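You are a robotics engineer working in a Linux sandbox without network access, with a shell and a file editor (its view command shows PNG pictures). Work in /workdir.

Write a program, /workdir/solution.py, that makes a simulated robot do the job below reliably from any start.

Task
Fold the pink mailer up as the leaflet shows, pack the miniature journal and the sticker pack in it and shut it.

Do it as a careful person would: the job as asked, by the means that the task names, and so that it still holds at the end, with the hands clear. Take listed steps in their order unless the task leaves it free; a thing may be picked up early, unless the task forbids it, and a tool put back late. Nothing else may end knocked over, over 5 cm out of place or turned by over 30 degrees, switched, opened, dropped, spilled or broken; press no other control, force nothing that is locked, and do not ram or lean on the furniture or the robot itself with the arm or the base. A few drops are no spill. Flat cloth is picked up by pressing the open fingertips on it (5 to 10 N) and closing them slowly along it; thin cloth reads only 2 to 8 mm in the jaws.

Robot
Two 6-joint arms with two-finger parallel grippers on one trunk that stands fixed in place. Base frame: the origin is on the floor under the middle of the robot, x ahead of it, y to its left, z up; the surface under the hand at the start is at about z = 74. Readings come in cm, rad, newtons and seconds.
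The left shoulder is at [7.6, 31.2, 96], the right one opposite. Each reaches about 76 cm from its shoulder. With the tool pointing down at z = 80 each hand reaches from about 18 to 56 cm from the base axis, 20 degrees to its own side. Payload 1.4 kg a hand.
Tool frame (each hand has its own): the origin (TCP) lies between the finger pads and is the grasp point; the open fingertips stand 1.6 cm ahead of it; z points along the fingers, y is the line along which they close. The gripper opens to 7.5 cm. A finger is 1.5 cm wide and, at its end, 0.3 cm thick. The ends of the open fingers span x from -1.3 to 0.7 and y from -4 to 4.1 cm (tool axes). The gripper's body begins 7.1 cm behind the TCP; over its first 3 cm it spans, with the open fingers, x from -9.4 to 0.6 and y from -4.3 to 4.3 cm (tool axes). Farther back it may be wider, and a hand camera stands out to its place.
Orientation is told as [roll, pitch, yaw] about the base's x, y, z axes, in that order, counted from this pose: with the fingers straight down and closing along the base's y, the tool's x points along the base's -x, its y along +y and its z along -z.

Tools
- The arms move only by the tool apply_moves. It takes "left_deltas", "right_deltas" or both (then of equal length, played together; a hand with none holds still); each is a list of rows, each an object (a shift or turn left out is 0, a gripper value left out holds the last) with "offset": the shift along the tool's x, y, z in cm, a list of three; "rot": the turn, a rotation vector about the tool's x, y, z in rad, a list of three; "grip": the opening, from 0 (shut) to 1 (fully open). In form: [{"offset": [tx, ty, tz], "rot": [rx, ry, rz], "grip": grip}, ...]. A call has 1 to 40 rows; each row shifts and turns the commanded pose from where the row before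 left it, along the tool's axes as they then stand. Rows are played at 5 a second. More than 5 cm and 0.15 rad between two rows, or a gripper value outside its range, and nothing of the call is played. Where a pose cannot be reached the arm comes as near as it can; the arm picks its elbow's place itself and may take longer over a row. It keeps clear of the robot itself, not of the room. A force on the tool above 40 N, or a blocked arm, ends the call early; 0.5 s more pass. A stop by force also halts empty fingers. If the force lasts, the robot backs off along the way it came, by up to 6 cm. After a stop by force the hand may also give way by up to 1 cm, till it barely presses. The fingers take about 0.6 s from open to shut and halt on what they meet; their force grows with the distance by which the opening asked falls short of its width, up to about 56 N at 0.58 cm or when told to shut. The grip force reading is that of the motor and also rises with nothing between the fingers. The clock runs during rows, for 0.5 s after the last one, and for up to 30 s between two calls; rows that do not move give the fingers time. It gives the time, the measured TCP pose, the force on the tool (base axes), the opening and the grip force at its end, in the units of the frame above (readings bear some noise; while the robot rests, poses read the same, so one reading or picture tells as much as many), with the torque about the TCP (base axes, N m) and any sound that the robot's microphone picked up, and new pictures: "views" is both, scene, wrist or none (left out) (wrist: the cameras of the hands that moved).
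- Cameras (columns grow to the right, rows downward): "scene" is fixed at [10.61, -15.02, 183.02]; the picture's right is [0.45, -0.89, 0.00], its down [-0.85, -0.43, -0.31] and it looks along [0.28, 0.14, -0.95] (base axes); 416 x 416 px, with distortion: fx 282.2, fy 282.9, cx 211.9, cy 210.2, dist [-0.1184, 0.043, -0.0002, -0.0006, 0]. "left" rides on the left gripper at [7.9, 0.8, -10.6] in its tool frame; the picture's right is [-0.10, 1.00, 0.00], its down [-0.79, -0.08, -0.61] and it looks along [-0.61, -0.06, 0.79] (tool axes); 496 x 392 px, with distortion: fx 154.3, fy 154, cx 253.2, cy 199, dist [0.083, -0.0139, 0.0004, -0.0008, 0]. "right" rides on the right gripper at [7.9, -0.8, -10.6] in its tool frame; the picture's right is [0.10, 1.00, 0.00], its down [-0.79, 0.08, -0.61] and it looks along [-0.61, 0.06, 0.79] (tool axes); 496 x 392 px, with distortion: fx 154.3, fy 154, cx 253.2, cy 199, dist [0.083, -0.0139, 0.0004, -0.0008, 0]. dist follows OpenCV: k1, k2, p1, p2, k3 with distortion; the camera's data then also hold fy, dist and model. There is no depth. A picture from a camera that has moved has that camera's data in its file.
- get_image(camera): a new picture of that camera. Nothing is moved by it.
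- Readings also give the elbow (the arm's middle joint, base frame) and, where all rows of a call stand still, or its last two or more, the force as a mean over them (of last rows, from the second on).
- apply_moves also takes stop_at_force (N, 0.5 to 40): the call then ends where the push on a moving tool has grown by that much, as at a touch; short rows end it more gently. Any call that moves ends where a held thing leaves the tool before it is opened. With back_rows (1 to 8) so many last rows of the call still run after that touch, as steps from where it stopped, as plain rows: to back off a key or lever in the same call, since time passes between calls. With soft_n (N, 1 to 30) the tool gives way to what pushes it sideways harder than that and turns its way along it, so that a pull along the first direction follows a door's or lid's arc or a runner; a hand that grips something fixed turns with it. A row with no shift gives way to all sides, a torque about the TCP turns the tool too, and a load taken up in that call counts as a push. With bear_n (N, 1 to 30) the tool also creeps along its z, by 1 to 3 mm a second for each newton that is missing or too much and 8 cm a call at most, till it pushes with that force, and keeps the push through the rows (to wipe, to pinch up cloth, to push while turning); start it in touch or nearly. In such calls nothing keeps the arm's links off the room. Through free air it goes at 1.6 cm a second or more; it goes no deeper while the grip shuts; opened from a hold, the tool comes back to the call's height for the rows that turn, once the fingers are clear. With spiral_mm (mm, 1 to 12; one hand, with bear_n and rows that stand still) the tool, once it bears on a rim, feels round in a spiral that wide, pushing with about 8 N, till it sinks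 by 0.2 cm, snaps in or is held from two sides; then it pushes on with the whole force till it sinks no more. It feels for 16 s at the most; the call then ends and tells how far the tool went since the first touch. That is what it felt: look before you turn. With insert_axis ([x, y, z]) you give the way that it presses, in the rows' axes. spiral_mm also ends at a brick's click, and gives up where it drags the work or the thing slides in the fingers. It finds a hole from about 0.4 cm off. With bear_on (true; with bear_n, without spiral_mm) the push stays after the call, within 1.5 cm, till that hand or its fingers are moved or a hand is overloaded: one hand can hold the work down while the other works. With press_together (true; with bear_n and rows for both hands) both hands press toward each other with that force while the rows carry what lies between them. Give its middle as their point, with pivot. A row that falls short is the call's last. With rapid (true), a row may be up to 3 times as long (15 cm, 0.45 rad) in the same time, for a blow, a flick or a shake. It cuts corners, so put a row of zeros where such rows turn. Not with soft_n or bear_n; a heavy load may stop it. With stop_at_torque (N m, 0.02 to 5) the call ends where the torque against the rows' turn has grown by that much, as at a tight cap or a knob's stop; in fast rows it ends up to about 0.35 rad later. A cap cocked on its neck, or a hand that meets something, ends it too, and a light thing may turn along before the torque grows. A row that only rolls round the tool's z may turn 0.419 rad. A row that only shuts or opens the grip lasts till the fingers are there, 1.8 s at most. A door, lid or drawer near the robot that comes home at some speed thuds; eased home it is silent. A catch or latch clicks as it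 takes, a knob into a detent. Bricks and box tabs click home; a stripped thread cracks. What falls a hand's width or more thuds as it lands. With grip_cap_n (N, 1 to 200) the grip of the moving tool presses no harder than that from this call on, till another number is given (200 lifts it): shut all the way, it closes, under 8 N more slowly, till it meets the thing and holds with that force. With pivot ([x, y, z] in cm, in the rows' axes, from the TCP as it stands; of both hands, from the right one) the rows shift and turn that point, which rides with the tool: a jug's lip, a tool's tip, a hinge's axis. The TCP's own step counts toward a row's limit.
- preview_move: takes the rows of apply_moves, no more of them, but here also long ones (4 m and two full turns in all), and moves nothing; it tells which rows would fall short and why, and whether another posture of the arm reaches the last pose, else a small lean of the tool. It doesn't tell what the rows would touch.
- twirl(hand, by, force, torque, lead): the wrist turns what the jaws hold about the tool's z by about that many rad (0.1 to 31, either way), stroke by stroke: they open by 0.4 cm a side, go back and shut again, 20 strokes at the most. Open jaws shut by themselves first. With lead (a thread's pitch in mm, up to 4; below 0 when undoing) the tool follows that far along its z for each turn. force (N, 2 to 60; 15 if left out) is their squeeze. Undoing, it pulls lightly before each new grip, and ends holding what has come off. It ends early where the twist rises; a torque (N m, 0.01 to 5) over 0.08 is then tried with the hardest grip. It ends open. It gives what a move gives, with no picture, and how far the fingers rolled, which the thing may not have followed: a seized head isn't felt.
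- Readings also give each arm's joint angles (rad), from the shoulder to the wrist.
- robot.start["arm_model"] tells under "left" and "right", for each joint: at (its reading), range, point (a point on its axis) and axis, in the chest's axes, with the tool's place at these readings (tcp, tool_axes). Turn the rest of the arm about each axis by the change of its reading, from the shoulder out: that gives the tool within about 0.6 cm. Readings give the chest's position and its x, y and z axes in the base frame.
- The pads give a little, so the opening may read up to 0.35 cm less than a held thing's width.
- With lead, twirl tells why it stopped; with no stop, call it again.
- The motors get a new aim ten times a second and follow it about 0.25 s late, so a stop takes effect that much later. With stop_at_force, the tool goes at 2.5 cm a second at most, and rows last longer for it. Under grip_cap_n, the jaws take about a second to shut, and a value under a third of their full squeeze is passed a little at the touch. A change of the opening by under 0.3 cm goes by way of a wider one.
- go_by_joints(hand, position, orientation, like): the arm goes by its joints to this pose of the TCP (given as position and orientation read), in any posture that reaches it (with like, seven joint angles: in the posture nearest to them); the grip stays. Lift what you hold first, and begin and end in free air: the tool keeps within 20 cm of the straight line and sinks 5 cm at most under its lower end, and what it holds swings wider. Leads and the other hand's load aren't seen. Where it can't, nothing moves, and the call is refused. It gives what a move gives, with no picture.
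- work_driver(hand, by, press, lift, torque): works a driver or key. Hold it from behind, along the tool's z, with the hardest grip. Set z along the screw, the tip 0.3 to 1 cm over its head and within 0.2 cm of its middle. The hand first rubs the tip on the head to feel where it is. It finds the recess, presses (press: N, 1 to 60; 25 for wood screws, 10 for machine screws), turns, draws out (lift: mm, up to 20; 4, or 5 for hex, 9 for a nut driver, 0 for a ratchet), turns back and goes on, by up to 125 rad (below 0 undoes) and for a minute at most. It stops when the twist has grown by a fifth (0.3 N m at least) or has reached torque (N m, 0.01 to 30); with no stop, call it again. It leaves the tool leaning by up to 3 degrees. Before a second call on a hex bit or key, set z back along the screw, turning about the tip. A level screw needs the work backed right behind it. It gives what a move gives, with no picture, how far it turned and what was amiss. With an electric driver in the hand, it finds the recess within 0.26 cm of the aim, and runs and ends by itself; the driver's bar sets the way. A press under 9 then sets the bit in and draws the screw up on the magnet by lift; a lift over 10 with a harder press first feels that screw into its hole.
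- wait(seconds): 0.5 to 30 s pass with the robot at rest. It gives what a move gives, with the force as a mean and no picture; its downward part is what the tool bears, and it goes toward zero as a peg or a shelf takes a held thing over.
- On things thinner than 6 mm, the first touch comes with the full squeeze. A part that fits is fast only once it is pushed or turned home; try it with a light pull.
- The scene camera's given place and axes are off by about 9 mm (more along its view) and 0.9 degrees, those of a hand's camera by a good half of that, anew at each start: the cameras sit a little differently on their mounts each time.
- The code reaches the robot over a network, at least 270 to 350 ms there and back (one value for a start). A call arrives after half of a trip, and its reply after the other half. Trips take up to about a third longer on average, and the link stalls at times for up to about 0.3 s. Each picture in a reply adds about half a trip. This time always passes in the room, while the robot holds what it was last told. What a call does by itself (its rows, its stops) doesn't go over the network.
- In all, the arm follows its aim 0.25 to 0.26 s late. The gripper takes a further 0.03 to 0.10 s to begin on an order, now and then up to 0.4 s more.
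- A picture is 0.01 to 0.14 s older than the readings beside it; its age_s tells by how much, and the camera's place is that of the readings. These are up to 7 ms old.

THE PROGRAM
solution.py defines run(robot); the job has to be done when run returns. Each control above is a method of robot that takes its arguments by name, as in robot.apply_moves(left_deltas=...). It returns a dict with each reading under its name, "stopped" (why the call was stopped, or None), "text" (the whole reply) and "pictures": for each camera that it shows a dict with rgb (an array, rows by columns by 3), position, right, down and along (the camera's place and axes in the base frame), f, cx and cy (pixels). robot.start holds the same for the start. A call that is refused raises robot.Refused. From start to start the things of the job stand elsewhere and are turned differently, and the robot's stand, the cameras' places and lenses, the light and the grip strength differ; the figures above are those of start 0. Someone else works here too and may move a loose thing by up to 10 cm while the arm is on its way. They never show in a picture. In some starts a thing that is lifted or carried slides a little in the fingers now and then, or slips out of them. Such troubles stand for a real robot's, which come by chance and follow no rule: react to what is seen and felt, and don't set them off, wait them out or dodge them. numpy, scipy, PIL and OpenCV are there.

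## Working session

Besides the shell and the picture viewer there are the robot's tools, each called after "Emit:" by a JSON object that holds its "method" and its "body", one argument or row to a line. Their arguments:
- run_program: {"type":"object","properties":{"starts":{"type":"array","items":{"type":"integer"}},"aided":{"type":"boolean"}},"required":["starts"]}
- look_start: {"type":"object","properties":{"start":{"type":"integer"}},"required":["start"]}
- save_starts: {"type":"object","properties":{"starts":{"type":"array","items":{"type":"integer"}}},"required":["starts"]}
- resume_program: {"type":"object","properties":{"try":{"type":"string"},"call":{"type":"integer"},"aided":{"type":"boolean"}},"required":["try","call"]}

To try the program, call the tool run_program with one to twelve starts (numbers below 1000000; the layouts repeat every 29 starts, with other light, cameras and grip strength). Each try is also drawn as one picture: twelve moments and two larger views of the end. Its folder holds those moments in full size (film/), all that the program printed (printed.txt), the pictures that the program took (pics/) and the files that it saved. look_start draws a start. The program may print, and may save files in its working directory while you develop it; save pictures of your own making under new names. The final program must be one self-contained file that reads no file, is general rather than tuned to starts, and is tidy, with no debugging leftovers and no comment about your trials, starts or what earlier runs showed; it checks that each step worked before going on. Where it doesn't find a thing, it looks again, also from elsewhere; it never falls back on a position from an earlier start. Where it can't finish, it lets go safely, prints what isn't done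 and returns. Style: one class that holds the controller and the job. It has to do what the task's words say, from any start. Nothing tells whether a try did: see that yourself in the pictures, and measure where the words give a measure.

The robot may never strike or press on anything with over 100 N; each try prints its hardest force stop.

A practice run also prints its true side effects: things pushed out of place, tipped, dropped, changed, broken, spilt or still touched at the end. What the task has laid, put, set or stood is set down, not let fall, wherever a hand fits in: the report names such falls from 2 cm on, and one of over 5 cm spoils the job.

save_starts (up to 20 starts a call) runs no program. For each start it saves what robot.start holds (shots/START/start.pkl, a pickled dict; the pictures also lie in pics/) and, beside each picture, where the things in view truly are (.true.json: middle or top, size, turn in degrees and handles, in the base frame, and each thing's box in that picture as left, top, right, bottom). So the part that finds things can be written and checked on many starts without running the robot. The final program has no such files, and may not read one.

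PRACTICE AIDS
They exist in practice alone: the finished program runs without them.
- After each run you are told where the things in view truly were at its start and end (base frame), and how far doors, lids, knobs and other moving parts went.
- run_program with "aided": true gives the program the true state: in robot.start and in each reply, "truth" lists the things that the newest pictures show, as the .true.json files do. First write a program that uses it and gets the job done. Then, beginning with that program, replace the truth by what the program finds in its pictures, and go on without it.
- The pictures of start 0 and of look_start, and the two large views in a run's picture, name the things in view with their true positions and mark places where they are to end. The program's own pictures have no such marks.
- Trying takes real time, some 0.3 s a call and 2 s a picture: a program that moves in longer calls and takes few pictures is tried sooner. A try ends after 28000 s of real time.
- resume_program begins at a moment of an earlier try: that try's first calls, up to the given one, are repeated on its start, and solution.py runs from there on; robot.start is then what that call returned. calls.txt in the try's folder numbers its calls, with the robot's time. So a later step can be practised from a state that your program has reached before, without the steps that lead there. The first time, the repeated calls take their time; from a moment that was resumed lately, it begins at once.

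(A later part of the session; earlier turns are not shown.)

Emit:
{"method": "resume_program", "body": {
  "try": "034_start1",
  "call": 88,
  "aided": true
}}

```text
start 1: the program ran to its end; ended at 325 s after 51 calls; force stops 0; side effects: none; picture: runs/035_start1/film.png
truly, at the start (base frame, cm): pink mailer middle [37.6, -0.7, 74.1], turned -84.0 degrees; miniature journal middle [31.5, 42.5, 74.9], turned 28.0 degrees; pink mailer inside top [38.0, -0.7, 74.3], turned -84.0 degrees; sticker pack middle [26.7, -28.2, 74.8], turned 44.0 degrees; pink mailer right front ear middle [30.2, -13.7, 74.1], turned to -0.0 degrees (shut 90.0, open 0.0); pink mailer left inner wall middle [35.6, 18.5, 74.1], turned to 0.0 degrees (shut 90.0, open 0.0); pink mailer left wall top middle [35.9, 15.3, 74.1], turned to 0.0 degrees (shut 90.0, open 0.0); pink mailer left outer wall middle [36.2, 12.0, 74.1], turned to -0.0 degrees (shut 90.0, open 0.0); pink mailer right outer wall middle [38.9, -13.4, 74.1], turned to -0.0 degrees (shut 90.0, open 0.0); pink mailer right wall top middle [39.2, -16.7, 74.1], turned to 0.0 degrees (shut 90.0, open 0.0); pink mailer right inner wall middle [39.6, -19.9, 74.1], turned to 0.0 degrees (shut 90.0, open 0.0); pink mailer left front ear middle [27.6, 10.4, 74.1], turned to -0.0 degrees (shut 90.0, open 0.0); pink mailer left back ear middle [45.0, 12.2, 74.1], turned to 0.0 degrees (shut 90.0, open 0.0); pink mailer front wall middle [28.8, -1.6, 74.1], turned to 0.0 degrees (shut 90.0, open 0.0); pink mailer right back ear middle [47.5, -11.8, 74.1], turned to 0.0 degrees (shut 90.0, open 0.0); pink mailer left lid wing middle [54.0, 11.9, 74.1], turned to 0.0 degrees (shut 90.0, open 0.0)
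truly, at the end (base frame, cm): pink mailer middle [37.4, -0.8, 74.2], turned -84.0 degrees; miniature journal middle [31.5, 42.5, 74.9], turned 28.0 degrees; pink mailer inside top [37.8, -0.8, 74.3], turned -84.0 degrees; sticker pack middle [26.7, -28.2, 74.8], turned 44.0 degrees; pink mailer right wall top middle [39.1, -16.8, 74.2], turned to 0.9 degrees (shut 90.0, open 0.0); pink mailer right outer wall middle [38.8, -13.6, 74.1], turned to -0.0 degrees (shut 90.0, open 0.0); pink mailer right inner wall middle [39.5, -20.0, 74.2], turned to -0.0 degrees (shut 90.0, open 0.0); pink mailer right front ear middle [30.0, -13.8, 74.2], turned to 0.0 degrees (shut 90.0, open 0.0); pink mailer right back ear middle [47.4, -11.9, 74.2], turned to 0.0 degrees (shut 90.0, open 0.0); pink mailer left back ear middle [44.8, 12.1, 74.2], turned to 0.0 degrees (shut 90.0, open 0.0); pink mailer left lid wing middle [53.8, 11.9, 74.2], turned to -0.0 degrees (shut 90.0, open 0.0); pink mailer left inner wall middle [35.4, 18.4, 74.2], turned to -0.5 degrees (shut 90.0, open 0.0); pink mailer left wall top middle [35.7, 15.2, 74.2], turned to -0.4 degrees (shut 90.0, open 0.0); pink mailer left outer wall middle [36.0, 11.9, 74.2], turned to 0.4 degrees (shut 90.0, open 0.0); pink mailer front wall middle [28.6, -1.8, 74.2], turned to 0.1 degrees (shut 90.0, open 0.0); pink mailer back wall middle [46.2, 0.1, 74.2], turned to -0.0 degrees (shut 90.0, open 0.0)
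truly, parts that move: pink mailer right front ear turns from 90 (shut) to 0 (open) degrees: -0 at the start, -0 to -0 on the way, 0 at the end; pink mailer left inner wall turns from 90 (shut) to 0 (open) degrees: 0 at the start, -0.9 to 0 on the way, -0.5 at the end; pink mailer left wall top turns from 90 (shut) to 0 (open) degrees: 0 at the start, -0.8 to 0 on the way, -0.4 at the end; pink mailer left outer wall turns from 90 (shut) to 0 (open) degrees: -0 at the start, -0 to 1.6 on the way, 0.4 at the end; pink mailer right outer wall turns from 90 (shut) to 0 (open) degrees: -0 at the start, -0.1 to 0.1 on the way, -0 at the end; pink mailer right wall top turns from 90 (shut) to 0 (open) degrees: 0 at the start, 0 to 0.9 on the way, 0.9 at the end; pink mailer right inner wall turns from 90 (shut) to 0 (open) degrees: 0 at the start, 0 to 0 on the way, -0 at the end; pink mailer left front ear turns from 90 (shut) to 0 (open) degrees: -0 at the start, -0 to -0 on the way, 0 at the end
```

```bash
cd /workdir; dev/L; dev/V 5 .3 0
```

```text
/workdir/runs/035_start1
[94] again
[100] False
[100]  TRUE ([37.6, -0.7, 74.1], -84.0, 0) 
[100] CK scooped t 238.7 real 61
[103]  l at [-19.51   0.94   2.91] err [-0.11 -0.06 -0.09] felt [ 0.8  0.3 -0.3] w 0.0 39.7
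[103]  TRUE ([37.6, -0.7, 74.1], -84.0, 0) 
[107]  l at [-19.5   -2.59   6.45] err [-0.1  -0.35 -0.18] felt [ 1.5  1.3 -0. ] w 0.0 39.8
[107]  TRUE ([37.6, -0.7, 74.1], -84.0, 0) 
[108]  l at [-19.48  -0.02   4.81] err [-0.08  0.04  0.02] felt [ 0.3 -0.5 -0.3] w 0.0 40.2
[108]  TRUE ([37.6, -0.7, 74.1], -84.0, 0) 
[109]  TRUE ([37.6, -0.7, 74.2], -84.0, 0) 
[109] CK cranked t 259.7 real 102
[111] lid TRUE ([37.6, -0.7, 74.2], -84.0, 0) 
[112]  l at [-10.55  17.07   4.15] err [-0.09  0.11 -0.01] felt [ 0.1 -0.4 -0. ] w 0.0 44.2
[112]  TRUE ([37.6, -0.7, 74.2], -84.0, 0) 
[113]  TRUE ([37.6, -0.7, 74.2], -84.0, 0) 
[115]  TRUE ([37.7, -0.6, 74.1], -84.0, 0) 
[115] CK under t 275.4 real 130
[116] 35 l at [-9.28 15.94  7.23] err [ 0.25 -0.33  0.83] felt [0.3 0.  0.3] w 0.0 43.3
[116]  TRUE ([37.7, -0.6, 74.1], -84.0, 0) 
[117] 50 l at [-8.1  14.13  9.91] err [ 0.16 -0.44  0.66] felt [ 0.4 -0.3  0.1] w 0.0 43.7
[117]  TRUE ([37.7, -0.6, 74.1], -84.0, 0) 
[118] 65 l at [-6.76 11.19 12.06] err [ 0.23 -0.84  0.58] felt [ 0.3  0.  -0.6] w 0.0 43.8
[118]  TRUE ([37.7, -0.6, 74.1], -84.0, 0) 
[119] 80 l at [-6.85  7.95 12.95] err [ 0.15 -0.9   0.27] felt [ 0.7  0.1 -0.8] w 0.0 43.7
[119]  TRUE ([37.7, -0.6, 74.1], -84.0, 0) 
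[120] 95 l at [-6.99  4.42 12.98] err [ 0.01 -1.05 -0.03] felt [ 1.   0.2 -1. ] w 0.0 43.9
[120]  TRUE ([37.7, -0.6, 74.1], -84.0, 0) 
[121] 106 l at [-7.07  1.88 12.52] err [-0.07 -1.11 -0.17] felt [ 1.1  0.4 -0.9] w 0.0 44.1
[121]  TRUE ([37.7, -0.6, 74.1], -84.0, 0) 
[123]  TRUE ([37.4, -0.8, 74.2], -84.0, 0) 
[125] CK half t 299.1 real 170
[126] 65 l at [-6.97 11.84 11.7 ] err [ 0.03 -0.19  0.22] felt [ 0.2 -0.  -0.7] w 0.0 43.5
[126]  TRUE ([37.4, -0.8, 74.1], -84.0, 0) 
[127] 80 l at [-6.92  8.53 13.  ] err [ 0.08 -0.32  0.32] felt [ 0.3 -0.3 -0.7] w 0.0 44.1
[127]  TRUE ([37.4, -0.8, 74.1], -84.0, 0) 
[128] 95 l at [-6.93  4.61 13.08] err [ 0.07 -0.85  0.06] felt [ 0.2 -0.2 -0.9] w 0.0 44.2
[128]  TRUE ([37.4, -0.8, 74.1], -84.0, 0) 
[129] 110 l at [-7.05  1.14 12.19] err [-0.05 -0.97 -0.27] felt [ 0.7 -0.  -0.9] w 0.0 44.0
[129]  TRUE ([37.4, -0.8, 74.1], -84.0, 0) 
[130] 125 l at [-7.16 -1.14  9.32] err [-0.16 -1.19 -0.26] felt [ 1.   0.2 -1.5] w 0.0 44.2
[130]  TRUE ([37.4, -0.8, 74.1], -84.0, 0) 
[131] 140 l at [-7.47 -2.11  5.78] err [-0.47 -1.26 -0.8 ] felt [ 0.9  0.  -1.4] w 0.0 43.1
[131]  TRUE ([37.4, -0.8, 74.1], -84.0, 0) 
[132] 152 l at [-7.77 -2.22  3.24] err [-0.77 -1.43 -1.12] felt [ 0.5  0.  -0.9] w 0.0 43.6
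[132]  TRUE ([37.4, -0.8, 74.1], -84.0, 0) 
[133] 160 l at [-7.99 -1.74  1.74] err [-0.99 -1.3  -1.31] felt [ 0.6 -0.1 -1.1] w 0.0 43.7
[133]  TRUE ([37.4, -0.8, 74.1], -84.0, 0) 
[135] bover TRUE ([37.4, -0.8, 74.1], -84.0, 0) 
[139] back TRUE ([37.4, -0.8, 74.2], -84.0, 0) 
[139] CK back t 323.4 real 223
[139] END t 323.4 real 223
```

View /workdir/view/a.png

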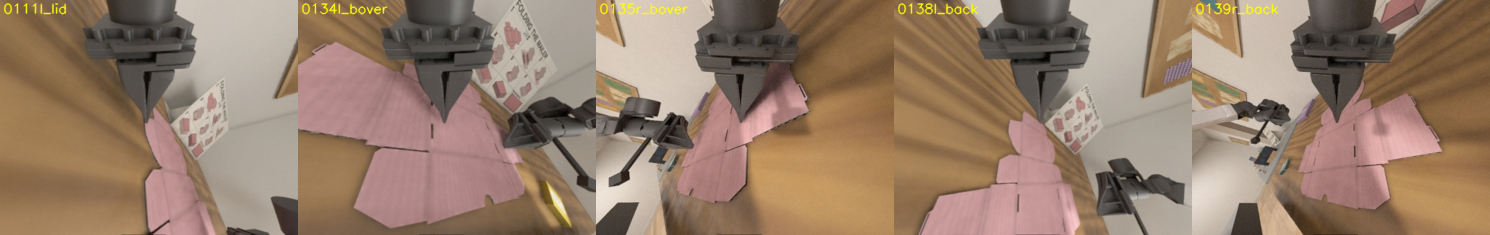

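```bash
cd /workdir && cat dev/core.py
```

```text
"""Folds the pink roll-end mailer, packs the journal and the sticker pack, and shuts it.

Lengths are in cm. The mailer's frame has its origin on the table under the middle of the
floor panel, x towards its right wall, y towards its lid and z up. A hand's pose is the
pair (place of the shut fingertips, rotation of the tool).
"""
from collections import namedtuple

import cv2
import numpy as np
from scipy.optimize import least_squares
from scipy.spatial.transform import Rotation

HANDS = ("left", "right")
JOINTS = [0, 1, 3, 4, 5, 6]
TIP = np.array([0.1, 0.0, 1.6])
FULL_OPENING = 7.5
FINGER_OUTLINE = np.array([[0.65, 0.165, 1.6], [0.69, 0.627, -1.07], [0.76, 2.24, -5.0]]) - TIP
JOINT_DRAG = np.array([0.0065, 0.006, 0.005, 0.014, 0.014, 0.016])
JOINT_DRAG_PER_LOAD = np.array([0, 0.0021, 0.003, 0.005, 0, 0])
JOINT_BIAS_PER_LOAD = np.array([0, -0.0003, -0.00055, -0.006, -0.01, 0])
JOINT_SCATTER = np.array([0.003, 0.006, 0.005, 0.009, 0.007, 0.008])
JOINT_STIFFNESS = np.array([80, 80, 80, 10, 10, 10])
CARD = 0.17

# A waypoint: the fingertips' place, the tool's rotation, the opening, and the force to exert there.
Stop = namedtuple("Stop", "place axes opening force", defaults=(None, np.zeros(3)))

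# An arm's error terms: joint zeros, sag, play, and a small twist at each joint and at the tool.
ARM_PRIOR = np.r_[[0] * 6, 0, 0, 0, 0.008, 0.015, 0, -0.002, -0.001, -0.001, -0.002, -0.003, -0.004, [0] * 42]
ARM_SPREAD = np.r_[0.012, 0.015, 0.015, 0.04, 0.04, 0.04, 0, 0.002, 0.002, 0.008, 0.008, 0, [0.0015] * 3, [0.0025] * 3,
                   ([0.1] * 3 + [0.004] * 3) * 6, [0.25] * 3, [0.01] * 3]
ARM = {"left": slice(0, 60), "right": slice(60, 120)}
BOX, FOLDS, SLACK = slice(120, 126), slice(126, 142), slice(142, 148)


def blank_panels():
    """The die-cut: each panel's parent, hinge point, hinge axis and outline when flat."""
    def both(half):
        return half + [(-x, y) for x, y in half[::-1]]

    def mirrored(points, sx, sy=1):
        return [(sx * x, sy * y) for x, y in points][::sx * sy]

    ear = [(9.48, 6.2), (14.65, 6.2), (15.03, 6.6), (15.03, 10.05), (12.6, 11.4), (9.48, 11.62)]
    outer = [(9.82, -5.95), (15.72, -6.03), (15.72, 6.03), (9.82, 5.95)]
    top = [(15.72, -5.62), (16.4, -5.62), (16.4, 5.62), (15.72, 5.62)]
    inner = [(16.4, -5.6), (22.15, -5.33), (22.15, -4.2), (22.45, -4.0), (22.45, -2.2), (22.15, -2.0),
             (22.15, 2.0), (22.45, 2.2), (22.45, 4.0), (22.15, 4.2), (22.15, 5.33), (16.4, 5.6)]
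    wing = [(8.7, 12.1), (9.6, 12.2), (10.5, 12.65), (11.5, 13.55), (12.6, 15.0), (13.8, 16.95), (13.8, 20.95),
            (8.7, 22.7)]
    panels = {
        "floor": (None, (0, 0), (1, 0), both([(9.82, -5.9), (9.82, 5.9)])),
        "front": ("floor", (0, -5.9), (-1, 0),
                  both([(0.45, -10.8), (0.9, -11.15), (1.12, -11.8), (9.48, -11.8), (9.48, -5.9)])),
        "back": ("floor", (0, 5.9), (1, 0), both([(9.48, 5.9), (9.48, 11.8)])),
        "lid": ("back", (0, 11.8), (1, 0), both([(8.7, 11.8), (8.7, 23.25)])),
        "tuck": ("lid", (0, 23.25), (1, 0), both([(8.33, 23.25), (8.33, 27.0), (8.0, 27.95), (7.35, 28.55), (6.4, 28.8)])),
    }
    for side, s in (("left", -1), ("right", 1)):
        panels[side + " front ear"] = ("front", (s * 9.48, 0), (0, -s), mirrored(ear, s, -1))
        panels[side + " back ear"] = ("back", (s * 9.48, 0), (0, -s), mirrored(ear, s))
        panels[side + " outer"] = ("floor", (s * 9.82, 0), (0, -s), mirrored(outer, s))
        panels[side + " top"] = (side + " outer", (s * 15.72, 0), (0, -s), mirrored(top, s))
        panels[side + " inner"] = (side + " top", (s * 16.4, 0), (0, -s), mirrored(inner, s))
        panels[side + " wing"] = ("lid", (s * 8.7, 0), (0, -s), mirrored(wing, s))
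    return {name: (parent, np.array([*point, 0.1]), np.array([*axis, 0.0]), np.array(outline))
            for name, (parent, point, axis, outline) in panels.items()}


PANELS = blank_panels()
NAMES = list(PANELS)


def turn(vector):
    return cv2.Rodrigues(np.asarray(vector, float))[0]


def turn_of(matrix):
    return Rotation.from_matrix(matrix).as_rotvec()


def unit(v):
    v = np.asarray(v, float)
    return v / (np.linalg.norm(v, axis=-1, keepdims=True) + 1e-12)


def tool_axes(fingers, camera_side):
    """The tool's rotation with its fingers along one direction and its camera towards another."""
    z = unit(fingers)
    y = unit(np.cross(z, camera_side))
    return np.column_stack([np.cross(y, z), y, z])


def project(picture, camera, points):
    """Pixels of points for a camera pose (place, rotation), and which of them are in the picture."""
    local = (points - camera[0]) @ camera[1]
    depth = np.maximum(local[..., 2], 0.3)
    x, y = local[..., 0] / depth, local[..., 1] / depth
    seen = (local[..., 2] > 1) & (x * x + y * y < 3.6)
    r2 = np.minimum(x * x + y * y, 3.6)
    k1, k2, p1, p2, k3 = picture.get("dist", np.zeros(5))
    radial = 1 + r2 * (k1 + r2 * (k2 + r2 * k3))
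    u = picture["f"] * (x * radial + 2 * p1 * x * y + p2 * (r2 + 2 * x * x)) + picture["cx"]
    v = picture.get("fy", picture["f"]) * (y * radial + p1 * (r2 + 2 * y * y) + 2 * p2 * x * y) + picture["cy"]
    rows, columns = picture["rgb"].shape[:2]
    return np.stack([u, v], -1), seen & (u > 3) & (v > 3) & (u < columns - 4) & (v < rows - 4)


def sample(image, pixels):
    grid = np.atleast_3d(pixels.reshape(-1, pixels.shape[-2], 2)).astype(np.float32)
    values = cv2.remap(np.asarray(image, np.float32), grid, None, cv2.INTER_LINEAR, borderMode=cv2.BORDER_REPLICATE)
    return values.reshape(pixels.shape[:-1] + image.shape[2:])


def chroma(rgb):
    logs = np.log(np.asarray(rgb, np.float32) + 4)
    return np.stack([logs[..., 0] - logs[..., 1], logs[..., 2] - logs[..., 1]], -1)


class Trouble(Exception):
    """A step that did not work."""


class Core:
    def __init__(self, robot):
        self.robot = robot
        self.now = robot.start
        self.chain = {hand: self.read_chain(hand) for hand in HANDS}
        self.state = np.r_[ARM_PRIOR, ARM_PRIOR, 42, 0, 74, 0, 0, -np.pi / 2, np.zeros(22)]
        self.cov = np.diag(np.r_[ARM_SPREAD, ARM_SPREAD, 3, 3, 0.5, 0.002, 0.002, 0.2, np.zeros(22)] ** 2)
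        self.aim = {hand: self.joints(hand) for hand in HANDS}
        self.sent = {hand: self.forward(hand, self.aim[hand])[:2] for hand in HANDS}
        self.heading = {hand: np.zeros(6) for hand in HANDS}
        self.trim = {hand: np.zeros(6) for hand in HANDS}
        self.force = {hand: np.zeros(3) for hand in HANDS}
        self.behind = {hand: False for hand in HANDS}
        self.servo = {hand: np.tile([1.0, 0], (6, 1)) for hand in HANDS}
        self.servo_cov = {hand: np.tile(np.diag([0.15, 0.004]) ** 2, (6, 1, 1)) for hand in HANDS}
        self.opening = {hand: FULL_OPENING for hand in HANDS}
        self.pink = {camera: np.array([0.33, 0.09]) for camera in (*HANDS, "scene")}
        self.told_mount = {hand: self.given_mount(hand) for hand in HANDS}
        self.mount = dict(self.told_mount)
        self.sounds = []
        self.build_blank()

    # ---------------------------------------------------------------- arm model

    def read_chain(self, hand):
        model, chest = self.robot.start["arm_model"][hand], np.array(self.now["chest position"])
        axes = Rotation.from_matrix(np.array(model["tool_axes"]).T).as_matrix()
        return dict(at=np.array(model["at"])[JOINTS], range=np.array(model["range"])[JOINTS],
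                    point=np.array(model["point"])[JOINTS] + chest, axis=unit(np.array(model["axis"])[JOINTS]),
                    tip=np.array(model["tcp"]) + chest + axes @ TIP, axes=axes)

    def forward(self, hand, q, twists=None):
        """Fingertip place, tool rotation, Jacobian and link frames at joint angles q."""
        chain = self.chain[hand]
        R, t, frames = np.eye(3), np.zeros(3), []
        for i, point in enumerate([*chain["point"], chain["tip"]]):
            step = turn(chain["axis"][i] * (q[i] - chain["at"][i])) if i < 6 else np.eye(3)
            frames.append((R @ point + t, R))
            if twists is not None:
                step, t = turn(twists[i, 3:]) @ step, t + R @ twists[i, :3]
            t, R = t + R @ (point - step @ point), R @ step
        tip = R @ chain["tip"] + t
        axes = np.array([frame[1] @ axis for frame, axis in zip(frames, chain["axis"])])
        levers = tip - np.array([frame[0] for frame in frames[:6]])
        return tip, R @ chain["axes"], np.vstack([np.cross(axes, levers).T, axes.T]), frames

    def gravity(self, hand, q):
        """The torque (N m) that the links' weight puts on each joint."""
        tip, R, jacobian, frames = self.forward(hand, q)
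        at = np.array([frame[0] for frame in frames[:6]])
        masses = np.array([0, 1.47, 0.98, 0.47, 0.4, 0.6])
        middles = np.array([at[0], (at[1] + at[2]) / 2, (at[2] + at[3]) / 2, 0.3 * at[3] + 0.7 * at[4], at[5],
                            tip + R @ [-4.5, 0, -11.6]])
        moments = np.cumsum((masses[:, None] * middles)[::-1], 0)[::-1] - np.cumsum(masses[::-1])[::-1, None] * at
        return (np.cross(moments, [0, 0, -0.0981]) * jacobian[3:].T).sum(1)

    def true_forward(self, hand, q, terms=None, heading=None):
        """As forward, but where the hand truly is when the motors read q."""
        terms = self.state[ARM[hand]] if terms is None else terms
        heading = self.heading[hand] if heading is None else heading
        bent = q + terms[:6] + terms[6:12] * self.gravity(hand, q) + terms[12:18] * heading
        return self.forward(hand, bent, terms[18:].reshape(7, 6))

    def solve(self, hand, pose, q, twists=None):
        q = np.array(q, float)
        for _ in range(40):
            tip, R, jacobian, _ = self.forward(hand, q, twists)
            miss = np.r_[pose[0] - tip, 20 * turn_of(pose[1] @ R.T)]
            if np.abs(miss).max() < 0.003:
                return q
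            jacobian[3:] *= 20
            step = np.linalg.solve(jacobian.T @ jacobian + 0.02 * np.eye(6), jacobian.T @ miss)
            q += step / max(1, np.abs(step).max() / 0.4)
        return None

    def inverse(self, hand, pose, q=None):
        """Motor angles that truly bring the hand to a pose, or None where it is out of reach."""
        terms, limits = self.state[ARM[hand]], self.chain[hand]["range"]
        q = self.solve(hand, pose, self.aim[hand] if q is None else q, terms[18:].reshape(7, 6))
        if q is None:
            return None
        q = q - terms[:6] - terms[6:12] * self.gravity(hand, q)
        return q if np.all((q > limits[:, 0] + 0.06) & (q < limits[:, 1] - 0.06)) else None

    def read_pose(self, hand):
        R = Rotation.from_euler("xyz", self.now[hand + "_orientation"]).as_matrix() @ np.diag([-1.0, 1, -1])
        return np.array(self.now[hand + "_position"]) + R @ TIP, R

    def joints(self, hand):
        return np.array(self.now[hand + "_joint angles"])[JOINTS]

    def where(self, hand):
        return self.true_forward(hand, self.joints(hand))[:2]

    def aimed(self, hand):
        return self.true_forward(hand, self.aim[hand], heading=np.zeros(6))[:2]

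    def width(self, hand):
        return self.now[hand + "_width"]

    # ---------------------------------------------------------------- motion

    def play(self, tracks, **options):
        """Plays rows of (motor angles, opening) for one or both hands."""
        count, done = max(map(len, tracks.values())), 0
        while done < count or any(self.behind[hand] for hand in tracks):
            rows = {hand + "_deltas": [] for hand in tracks}
            for _ in range(40):
                if done < count or any(self.behind[hand] for hand in tracks):
                    for hand, track in tracks.items():
                        rows[hand + "_deltas"].append(self.row(hand, *track[min(done, len(track) - 1)]))
                    done += 1
            self.now = self.robot.apply_moves(**rows, **options)
            self.after_move(tracks)

    def after_move(self, hands):
        short = [f"{key}: {value}" for key, value in self.now.items() if "out of reach" in key]
        if self.now["stopped"] or short:
            for hand in hands:
                self.aim[hand], self.behind[hand] = self.joints(hand), False
                self.sent[hand] = self.forward(hand, self.aim[hand] + self.lead(hand) * bool(short))[:2]
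            raise Trouble(f"a move ended early ({self.now['stopped'] or short[0]})")

    def lead(self, hand):
        """How far the motors must be told beyond their aim, against friction, weight and play."""
        load = self.gravity(hand, self.aim[hand])
        scale, bias = self.servo[hand].T
        drag = (JOINT_DRAG + JOINT_DRAG_PER_LOAD * np.abs(load)) * scale - self.state[ARM[hand]][12:18]
        push = self.force[hand] @ self.forward(hand, self.aim[hand])[2][:3] / 100 / JOINT_STIFFNESS
        return drag * self.heading[hand] + JOINT_BIAS_PER_LOAD * load + bias + self.trim[hand] + push

    def learn_servo(self, hand):
        """Refines each joint's friction and bias by what a move through free air has left."""
        drag = (JOINT_DRAG + JOINT_DRAG_PER_LOAD * np.abs(self.gravity(hand, self.aim[hand]))) * self.heading[hand]
        for j in np.flatnonzero(np.abs(self.heading[hand]) > 0.99):
            h, cov = np.array([drag[j], 1]), self.servo_cov[hand][j] + np.diag([0, 0.0004 ** 2])
            gain = cov @ h / (h @ cov @ h + JOINT_SCATTER[j] ** 2)
            self.servo[hand][j] += gain * np.clip(self.joint_miss(hand)[j] + self.trim[hand][j], -0.015, 0.015)
            self.servo_cov[hand][j] = cov - np.outer(gain, h @ cov)

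    def joint_miss(self, hand):
        return self.aim[hand] - self.state[ARM[hand]][12:18] * self.heading[hand] - self.joints(hand)

    def felt(self, hand):
        """The force that the fingertips exert, by how far the joints give."""
        weights = 1 / (JOINT_SCATTER * JOINT_STIFFNESS)
        levers = self.forward(hand, self.aim[hand])[2][:3].T / 100 * weights[:, None]
        return self.force[hand] + np.linalg.lstsq(levers, (self.joint_miss(hand) + self.trim[hand]) / JOINT_SCATTER, rcond=None)[0]

    def row(self, hand, q, opening, force):
        self.heading[hand] = np.clip(self.heading[hand] + (q - self.aim[hand]) / 0.005, -1, 1)
        self.trim[hand] *= np.exp(-np.abs(q - self.aim[hand]) / 0.05)
        self.aim[hand], self.opening[hand], self.force[hand] = q, opening, force
        (tip0, R0), (tip1, R1) = self.sent[hand], self.forward(hand, q + self.lead(hand))[:2]
        offset, rot = R0.T @ (tip1 - R1 @ TIP - tip0) + TIP, turn_of(R0.T @ R1)
        excess = max(1, np.linalg.norm(offset) / 4.8, np.linalg.norm(rot) / 0.145)
        offset, rot = np.round(offset / excess, 2), np.round(rot / excess, 3)
        self.behind[hand] = excess > 1
        self.sent[hand] = tip0 + R0 @ (offset - TIP + turn(rot) @ TIP), R0 @ turn(rot)
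        return dict(offset=offset.tolist(), rot=rot.tolist(), grip=float(np.clip(opening / FULL_OPENING, 0, 1)))
< truncated lines 286-325 >
...hand, own, step) for hand, own in stops.items()}, **options)

    def swing(self, stops, **options):
        self.play({hand: self.joint_track(hand, stop) for hand, stop in stops.items()}, **options)
        for hand in stops:
            self.learn_servo(hand)

    def grip(self, hand, opening, **options):
        self.play({hand: [(self.aim[hand], opening, self.force[hand])] * 2}, **options)

    def settle(self, *hands, tolerance=0.15):
        """Takes out what the joints' friction has left of a move."""
        for _ in range(4):
            late = {}
            for hand in hands:
                miss = self.joint_miss(hand)
                if np.linalg.norm(self.aimed(hand)[0] - self.where(hand)[0]) > tolerance:
                    back = (miss * self.heading[hand] < 0.9 * np.abs(miss)) & (np.abs(miss) > 0.004)
                    self.heading[hand] = np.where(back, np.sign(miss), self.heading[hand])
                    self.trim[hand] = np.where(back, 0, np.clip(self.trim[hand] + miss, -0.025, 0.025))
                    late[hand] = [(self.aim[hand], self.opening[hand], self.force[hand])]
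            if not late:
                return
            self.play(late)

    # ---------------------------------------------------------------- mailer model

    def build_blank(self):
        """Points along the panels' edges, and a map that tells the panel at each spot of the blank."""
        self.panel_map = np.full((920, 1000), -1, np.int8)
        points, tangents, owners = [], [], []
        for index, (_, _, _, outline) in enumerate(PANELS.values()):
            cv2.fillPoly(self.panel_map, [np.round((outline + [25, 15]) * 20).astype(np.int32)], index)
            for a, b in zip(outline, np.roll(outline, -1, 0)):
                count = int(np.linalg.norm(b - a) / 0.55)
                for i in range(count):
                    points.append([*(a + (b - a) * (i + 0.5) / count), 0.1])
                    tangents.append([*unit(b - a), 0])
                    owners.append(index)
        self.edge_points, self.edge_tangents, self.edge_owners = map(np.array, (points, tangents, owners))
        self.hangs_on = np.eye(len(NAMES), dtype=bool)
        for index, (parent, *_) in enumerate(PANELS.values()):
            if parent:
                self.hangs_on[index] |= self.hangs_on[NAMES.index(parent)]

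    def box_pose(self, state=None):
        box = (self.state if state is None else state)[BOX]
        return box[:3].copy(), turn([box[3], box[4], 0]) @ turn([0, 0, box[5]])

    def panel_poses(self, state=None):
        state = self.state if state is None else state
        poses = [self.box_pose(state)]
        for (parent, point, axis, _), angle in zip(list(PANELS.values())[1:], state[FOLDS]):
            (t, R), fold = poses[NAMES.index(parent)], turn(axis * angle)
            poses.append((t + R @ (point - fold @ point), R @ fold))
        return np.array([pose[0] for pose in poses]), np.array([pose[1] for pose in poses])

    def at(self, place, R, opening=None, force=(0, 0, 0)):
        """A hand's stop, given in the mailer's frame, in the base frame."""
        origin, axes = self.box_pose()
        return Stop(origin + axes @ place, axes @ R, opening, axes @ force)

    def in_box(self, pose):
        origin, axes = self.box_pose()
        return axes.T @ (pose[0] - origin), axes.T @ pose[1]

    def fold(self, name):
        return np.degrees(self.state[FOLDS][NAMES.index(name) - 1])

    def expect(self, name, degrees, spread):
        self.doubt(FOLDS.start + NAMES.index(name) - 1, np.radians(spread), np.radians(degrees))

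    def doubt(self, index, spread, value=None):
        """Forgets what was known of one term of the state."""
        self.cov[index, :] = self.cov[:, index] = 0
        self.cov[index, index] = spread ** 2
        if value is not None:
            self.state[index] = value

    def may_have_slid(self, distance):
        for index, spread in ((0, distance), (1, distance), (5, distance / 12)):
            self.cov[BOX.start + index, BOX.start + index] += spread ** 2

    def first_hit(self, poses, eye, rays):
        """The panel that each ray meets first (-1 for none), and at what multiple of the ray."""
        nearest, panel = np.full(len(rays), np.inf), np.full(len(rays), -1)
        for index, (t, R) in enumerate(zip(*poses)):
            start, along = (eye - t) @ R - [0, 0, 0.1], rays @ R
            reach = -start[2] / np.where(np.abs(along[:, 2]) < 1e-9, 1e-9, along[:, 2])
            cell = np.clip((start[:2] + reach[:, None] * along[:, :2] + [25, 15]) * 20 + 0.5, 0, [999, 919]).astype(int)
            hit = (self.panel_map[cell[:, 1], cell[:, 0]] == index) & (reach > 0) & (reach < nearest)
            nearest[hit], panel[hit] = reach[hit], index
        return panel, nearest

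    # ---------------------------------------------------------------- cameras

    def given_mount(self, hand):
        picture, (tip, R) = self.now["pictures"][hand], self.read_pose(hand)
        place, axes = self.given_camera(picture)
        return R.T @ (place - tip), R.T @ axes

    @staticmethod
    def given_camera(picture):
        axes = np.column_stack([picture["right"], picture["down"], picture["along"]])
        return np.array(picture["position"]), Rotation.from_matrix(axes).as_matrix()

    def snap(self, hand):
        """A picture from a hand's camera, with the arm's posture."""
        picture = dict(self.robot.get_image(camera=hand)["pictures"][hand])
        place, axes = self.given_camera(picture)
        R = axes @ self.told_mount[hand][1].T
        q = self.solve(hand, (place - R @ self.told_mount[hand][0], R), self.joints(hand))
        picture.update(hand=hand, q=self.joints(hand) if q is None else q, heading=self.heading[hand].copy(), width=self.width(hand))
        return picture

    def camera(self, picture, state=None):
        state, hand = self.state if state is None else state, picture["hand"]
        tip, R, _, _ = self.true_forward(hand, picture["q"], state[ARM[hand]], picture["heading"])
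        tip, R = tip + state[SLACK][:3], turn(state[SLACK][3:]) @ R
        return tip + R @ self.mount[hand][0], R @ self.mount[hand][1]

    def pinkness(self, rgb, camera):
        off = (chroma(rgb) - self.pink[camera]) / [0.2, 0.24]
        return np.clip(1.5 - 1.25 * np.linalg.norm(off, axis=-1), 0, 1)

    @staticmethod
    def edge_normals(picture, camera, points, tangents, outward):
        pixels, seen = project(picture, camera, points)
        along = project(picture, camera, points + 0.02 * tangents)[0] - pixels
        out = project(picture, camera, points + 0.02 * outward)[0] - pixels
        normals = unit(along[:, ::-1] * [1, -1])
        return pixels, normals * np.sign((normals * out).sum(1))[:, None], seen

    def finger_edges(self, width):
        points, tangents, outward = [], [], []
        for side in (1, -1):
            for a, b in zip(FINGER_OUTLINE, FINGER_OUTLINE[1:]):
                for share in np.linspace(0.12, 0.88, 10):
                    points.append((a + (b - a) * share + [0, width / 2, 0]) * [1, side, 1])
                    tangents.append(unit(b - a) * [1, side, 1])
                    outward.append([0, side, 0])
        if width < 0.1:
            points, tangents, outward = points + [FINGER_OUTLINE[0] * [1, 0, 1]] * 3, tangents + [[0, 1, 0]] * 3, outward + [[0, 0, 1]] * 3
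        return np.array(points), np.array(tangents), np.array(outward)

    def fit_mount(self, hand, pictures):
        """Places a hand's camera by where its pictures show the fingers."""
        place, axes = self.mount[hand]
        edges = [self.finger_edges(picture["width"]) for picture in pictures]
        reds = [np.log(cv2.GaussianBlur(picture["rgb"][..., 0].astype(np.float32), (0, 0), 0.7) + 10) for picture in pictures]
        shifts = np.mgrid[-1:1.01:0.125, -1.5:1.51:0.125, -3:3.01:0.25].reshape(3, -1).T @ axes.T
        score = 0
        for picture, red, edge in zip(pictures, reds, edges):
            normals = self.edge_normals(picture, (place, axes), *edge)[1]
            pixels = project(picture, (place, axes), edge[0] - shifts[:, None])[0]
            score += np.minimum(sample(red, pixels + 1.5 * normals) - sample(red, pixels - 1.5 * normals), 0.7).sum(1)
        x = np.r_[shifts[np.argmax(score)], 0, 0, 0]

        def mounted(x):
            return turn(0.006 * x[3:]) @ (place + x[:3]), turn(0.006 * x[3:]) @ axes

        def misses(x):
            return np.concatenate([((project(picture, mounted(x), points)[0] - found) * normals).sum(1)
                                   for picture, points, found, normals in matches] + [x[3:]])

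        for _ in range(3):
            matches, offsets = [], np.arange(-3, 3.1, 0.5)
            for picture, edge in zip(pictures, edges):
                pixels, normals, _ = self.edge_normals(picture, mounted(x), *edge)
                profile = sample(picture["rgb"][..., 0], pixels[:, None] + offsets[:, None] * normals[:, None])
                rise = np.maximum(np.diff(profile, axis=1), 0) ** 2
                found = pixels + normals * (rise @ (offsets[:-1] + 0.25) / (rise.sum(1) + 1e-6))[:, None]
                clear = profile[:, -1] - profile[:, 0] > 15
                matches.append((picture, edge[0][clear], found[clear], normals[clear]))
            x = least_squares(misses, x, loss="cauchy", f_scale=0.4).x
        self.mount[hand] = mounted(x)
        return np.median(np.abs(misses(x)))

    # ---------------------------------------------------------------- tracking the mailer

    def edge_geometry(self, state, eye):
        """The edge points as the outline of card of some thickness, with their tangents and outward directions."""
        poses = self.panel_poses(state)
        t, R = poses[0][self.edge_owners], poses[1][self.edge_owners]
        points = np.einsum("nij,nj->ni", R, self.edge_points) + t
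        tangents = np.einsum("nij,nj->ni", R, self.edge_tangents)
        outward = unit(np.cross(tangents, points - eye))
        outward *= np.sign((outward * np.cross(tangents, R[:, :, 2])).sum(1))[:, None]
        points += outward * np.abs((outward * R[:, :, 2]).sum(1))[:, None] * CARD / 2
        return poses, points, tangents, outward

    def match_edges(self, picture, state, reach):
        """Finds, within reach pixels of where the model puts it, the outline of the card."""
        camera = self.camera(picture, state)
        poses, points, tangents, outward = self.edge_geometry(state, camera[0])
        pixels, normals, seen = self.edge_normals(picture, camera, points, tangents, outward)
        rays = points - camera[0]
        pixel = np.linalg.norm(rays, axis=1, keepdims=True) / picture["f"]
        for gap in (1.0, 3.5):
            seen &= self.first_hit(poses, camera[0], rays + gap * pixel * outward)[0] < 0
        seen &= self.first_hit(poses, camera[0], rays - (CARD / 2 + 2 * pixel) * outward)[0] >= 0
        index = np.flatnonzero(seen)
        if len(index) == 0:
            return index, pixels[index], normals[index], index
        offsets = np.arange(-reach - 3, reach + 3.01, 0.5)
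        colours = sample(picture["rgb"], pixels[index, None] + offsets[:, None] * normals[index, None])
        pink = self.pinkness(colours, picture["hand"])
        drop = (pink[:, :-12] + pink[:, 2:-10] + pink[:, 4:-8] - pink[:, 8:-4] - pink[:, 10:-2] - pink[:, 12:]) / 3
        best, each = np.argmax(drop - 0.25 * np.abs(offsets[6:-6]) / reach, 1), np.arange(len(index))
        window = colours[each[:, None], best[:, None] + np.arange(13)]
        inside, outside = window[:, :2].mean(1), window[:, -2:].mean(1)
        hidden = (np.abs(chroma(outside)).max(1) < 0.22) & (outside[:, 0] < 0.55 * inside[:, 0])
        contrast = inside - outside * ((inside * outside).sum(1) / ((outside ** 2).sum(1) + 1))[:, None]
        share = ((window - outside[:, None]) * contrast[:, None]).sum(2) / (((inside - outside) * contrast).sum(1)[:, None] + 1e-3)
        found = pixels[index] + normals[index] * (offsets[best] + 0.5 * np.clip(share, -0.2, 1.2).sum(1) - 0.25)[:, None]
        good = (drop[each, best] > 0.45) & ~hidden
        return index[good], found[good], normals[index][good], index

    def edge_jacobian(self, picture, state, index, normals):
        """Pixels of the edge points, and how they move along their normals with each term of the state."""
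        hand, camera = picture["hand"], self.camera(picture, state)
        poses, points, _, _ = self.edge_geometry(state, camera[0])
        points = points[index]
        pixels = project(picture, camera, points)[0]
        pull = np.column_stack([((project(picture, camera, points + 0.01 * axis)[0] - pixels) * normals).sum(1) * 100
                                for axis in np.eye(3)])
        H = np.zeros((len(index), len(state)))
        H[:, BOX] = np.hstack([pull, np.cross(points - poses[0][0], pull)])
        for k, (_, point, axis, _) in enumerate(PANELS.values()):
            if k:
                swing = np.cross(poses[1][k] @ axis, points - poses[0][k] - poses[1][k] @ point)
                H[:, FOLDS.start + k - 1] = (swing * pull).sum(1) * self.hangs_on[self.edge_owners[index], k]
        tip, _, jacobian, frames = self.true_forward(hand, picture["q"], state[ARM[hand]], picture["heading"])
        H[:, SLACK] = -np.hstack([pull, np.cross(points - tip, pull)])
        twists = [np.block([[R, np.cross(R.T, tip - point).T], [np.zeros((3, 3)), R]]) for point, R in frames]
        H[:, ARM[hand]] = H[:, SLACK] @ np.hstack([jacobian, jacobian * self.gravity(hand, picture["q"]),
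                                                   jacobian * picture["heading"], *twists])
        return pixels, H

    def track(self, picture, reaches=(12, 7, 4, 3), need=0.4):
        """Refines arms, mailer and folds by one picture; tells what share of the outline was where it should be."""
        for index, spread in zip(range(SLACK.start, SLACK.stop), [0.07] * 3 + [0.003] * 3):
            self.doubt(index, spread, 0)
        state, identity = self.state.copy(), np.eye(len(self.state))
        for reach in reaches:
            index, found, normals, sought = self.match_edges(picture, state, reach)
            if len(index) < 12:
                return 0.0
            for scale in (reach, reach / 2, reach / 4):
                pixels, H = self.edge_jacobian(picture, state, index, normals)
                miss = ((found - pixels) * normals).sum(1)
                weighted = H.T / (1 + (miss / scale) ** 2) / max(1.2, reach / 3) ** 2
                cov = np.linalg.solve(identity + self.cov @ weighted @ H, self.cov)
                state = self.state + cov @ weighted @ (miss + H @ (state - self.state))
        share = np.sum(np.abs(miss) < 1.5) / len(sought)
        picture.update(state=state.copy(), found=found[np.abs(miss) < 1.5])
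        if share > need:
            self.state, self.cov = state, (cov + cov.T) / 2
            self.state[SLACK] = 0
        return share
```

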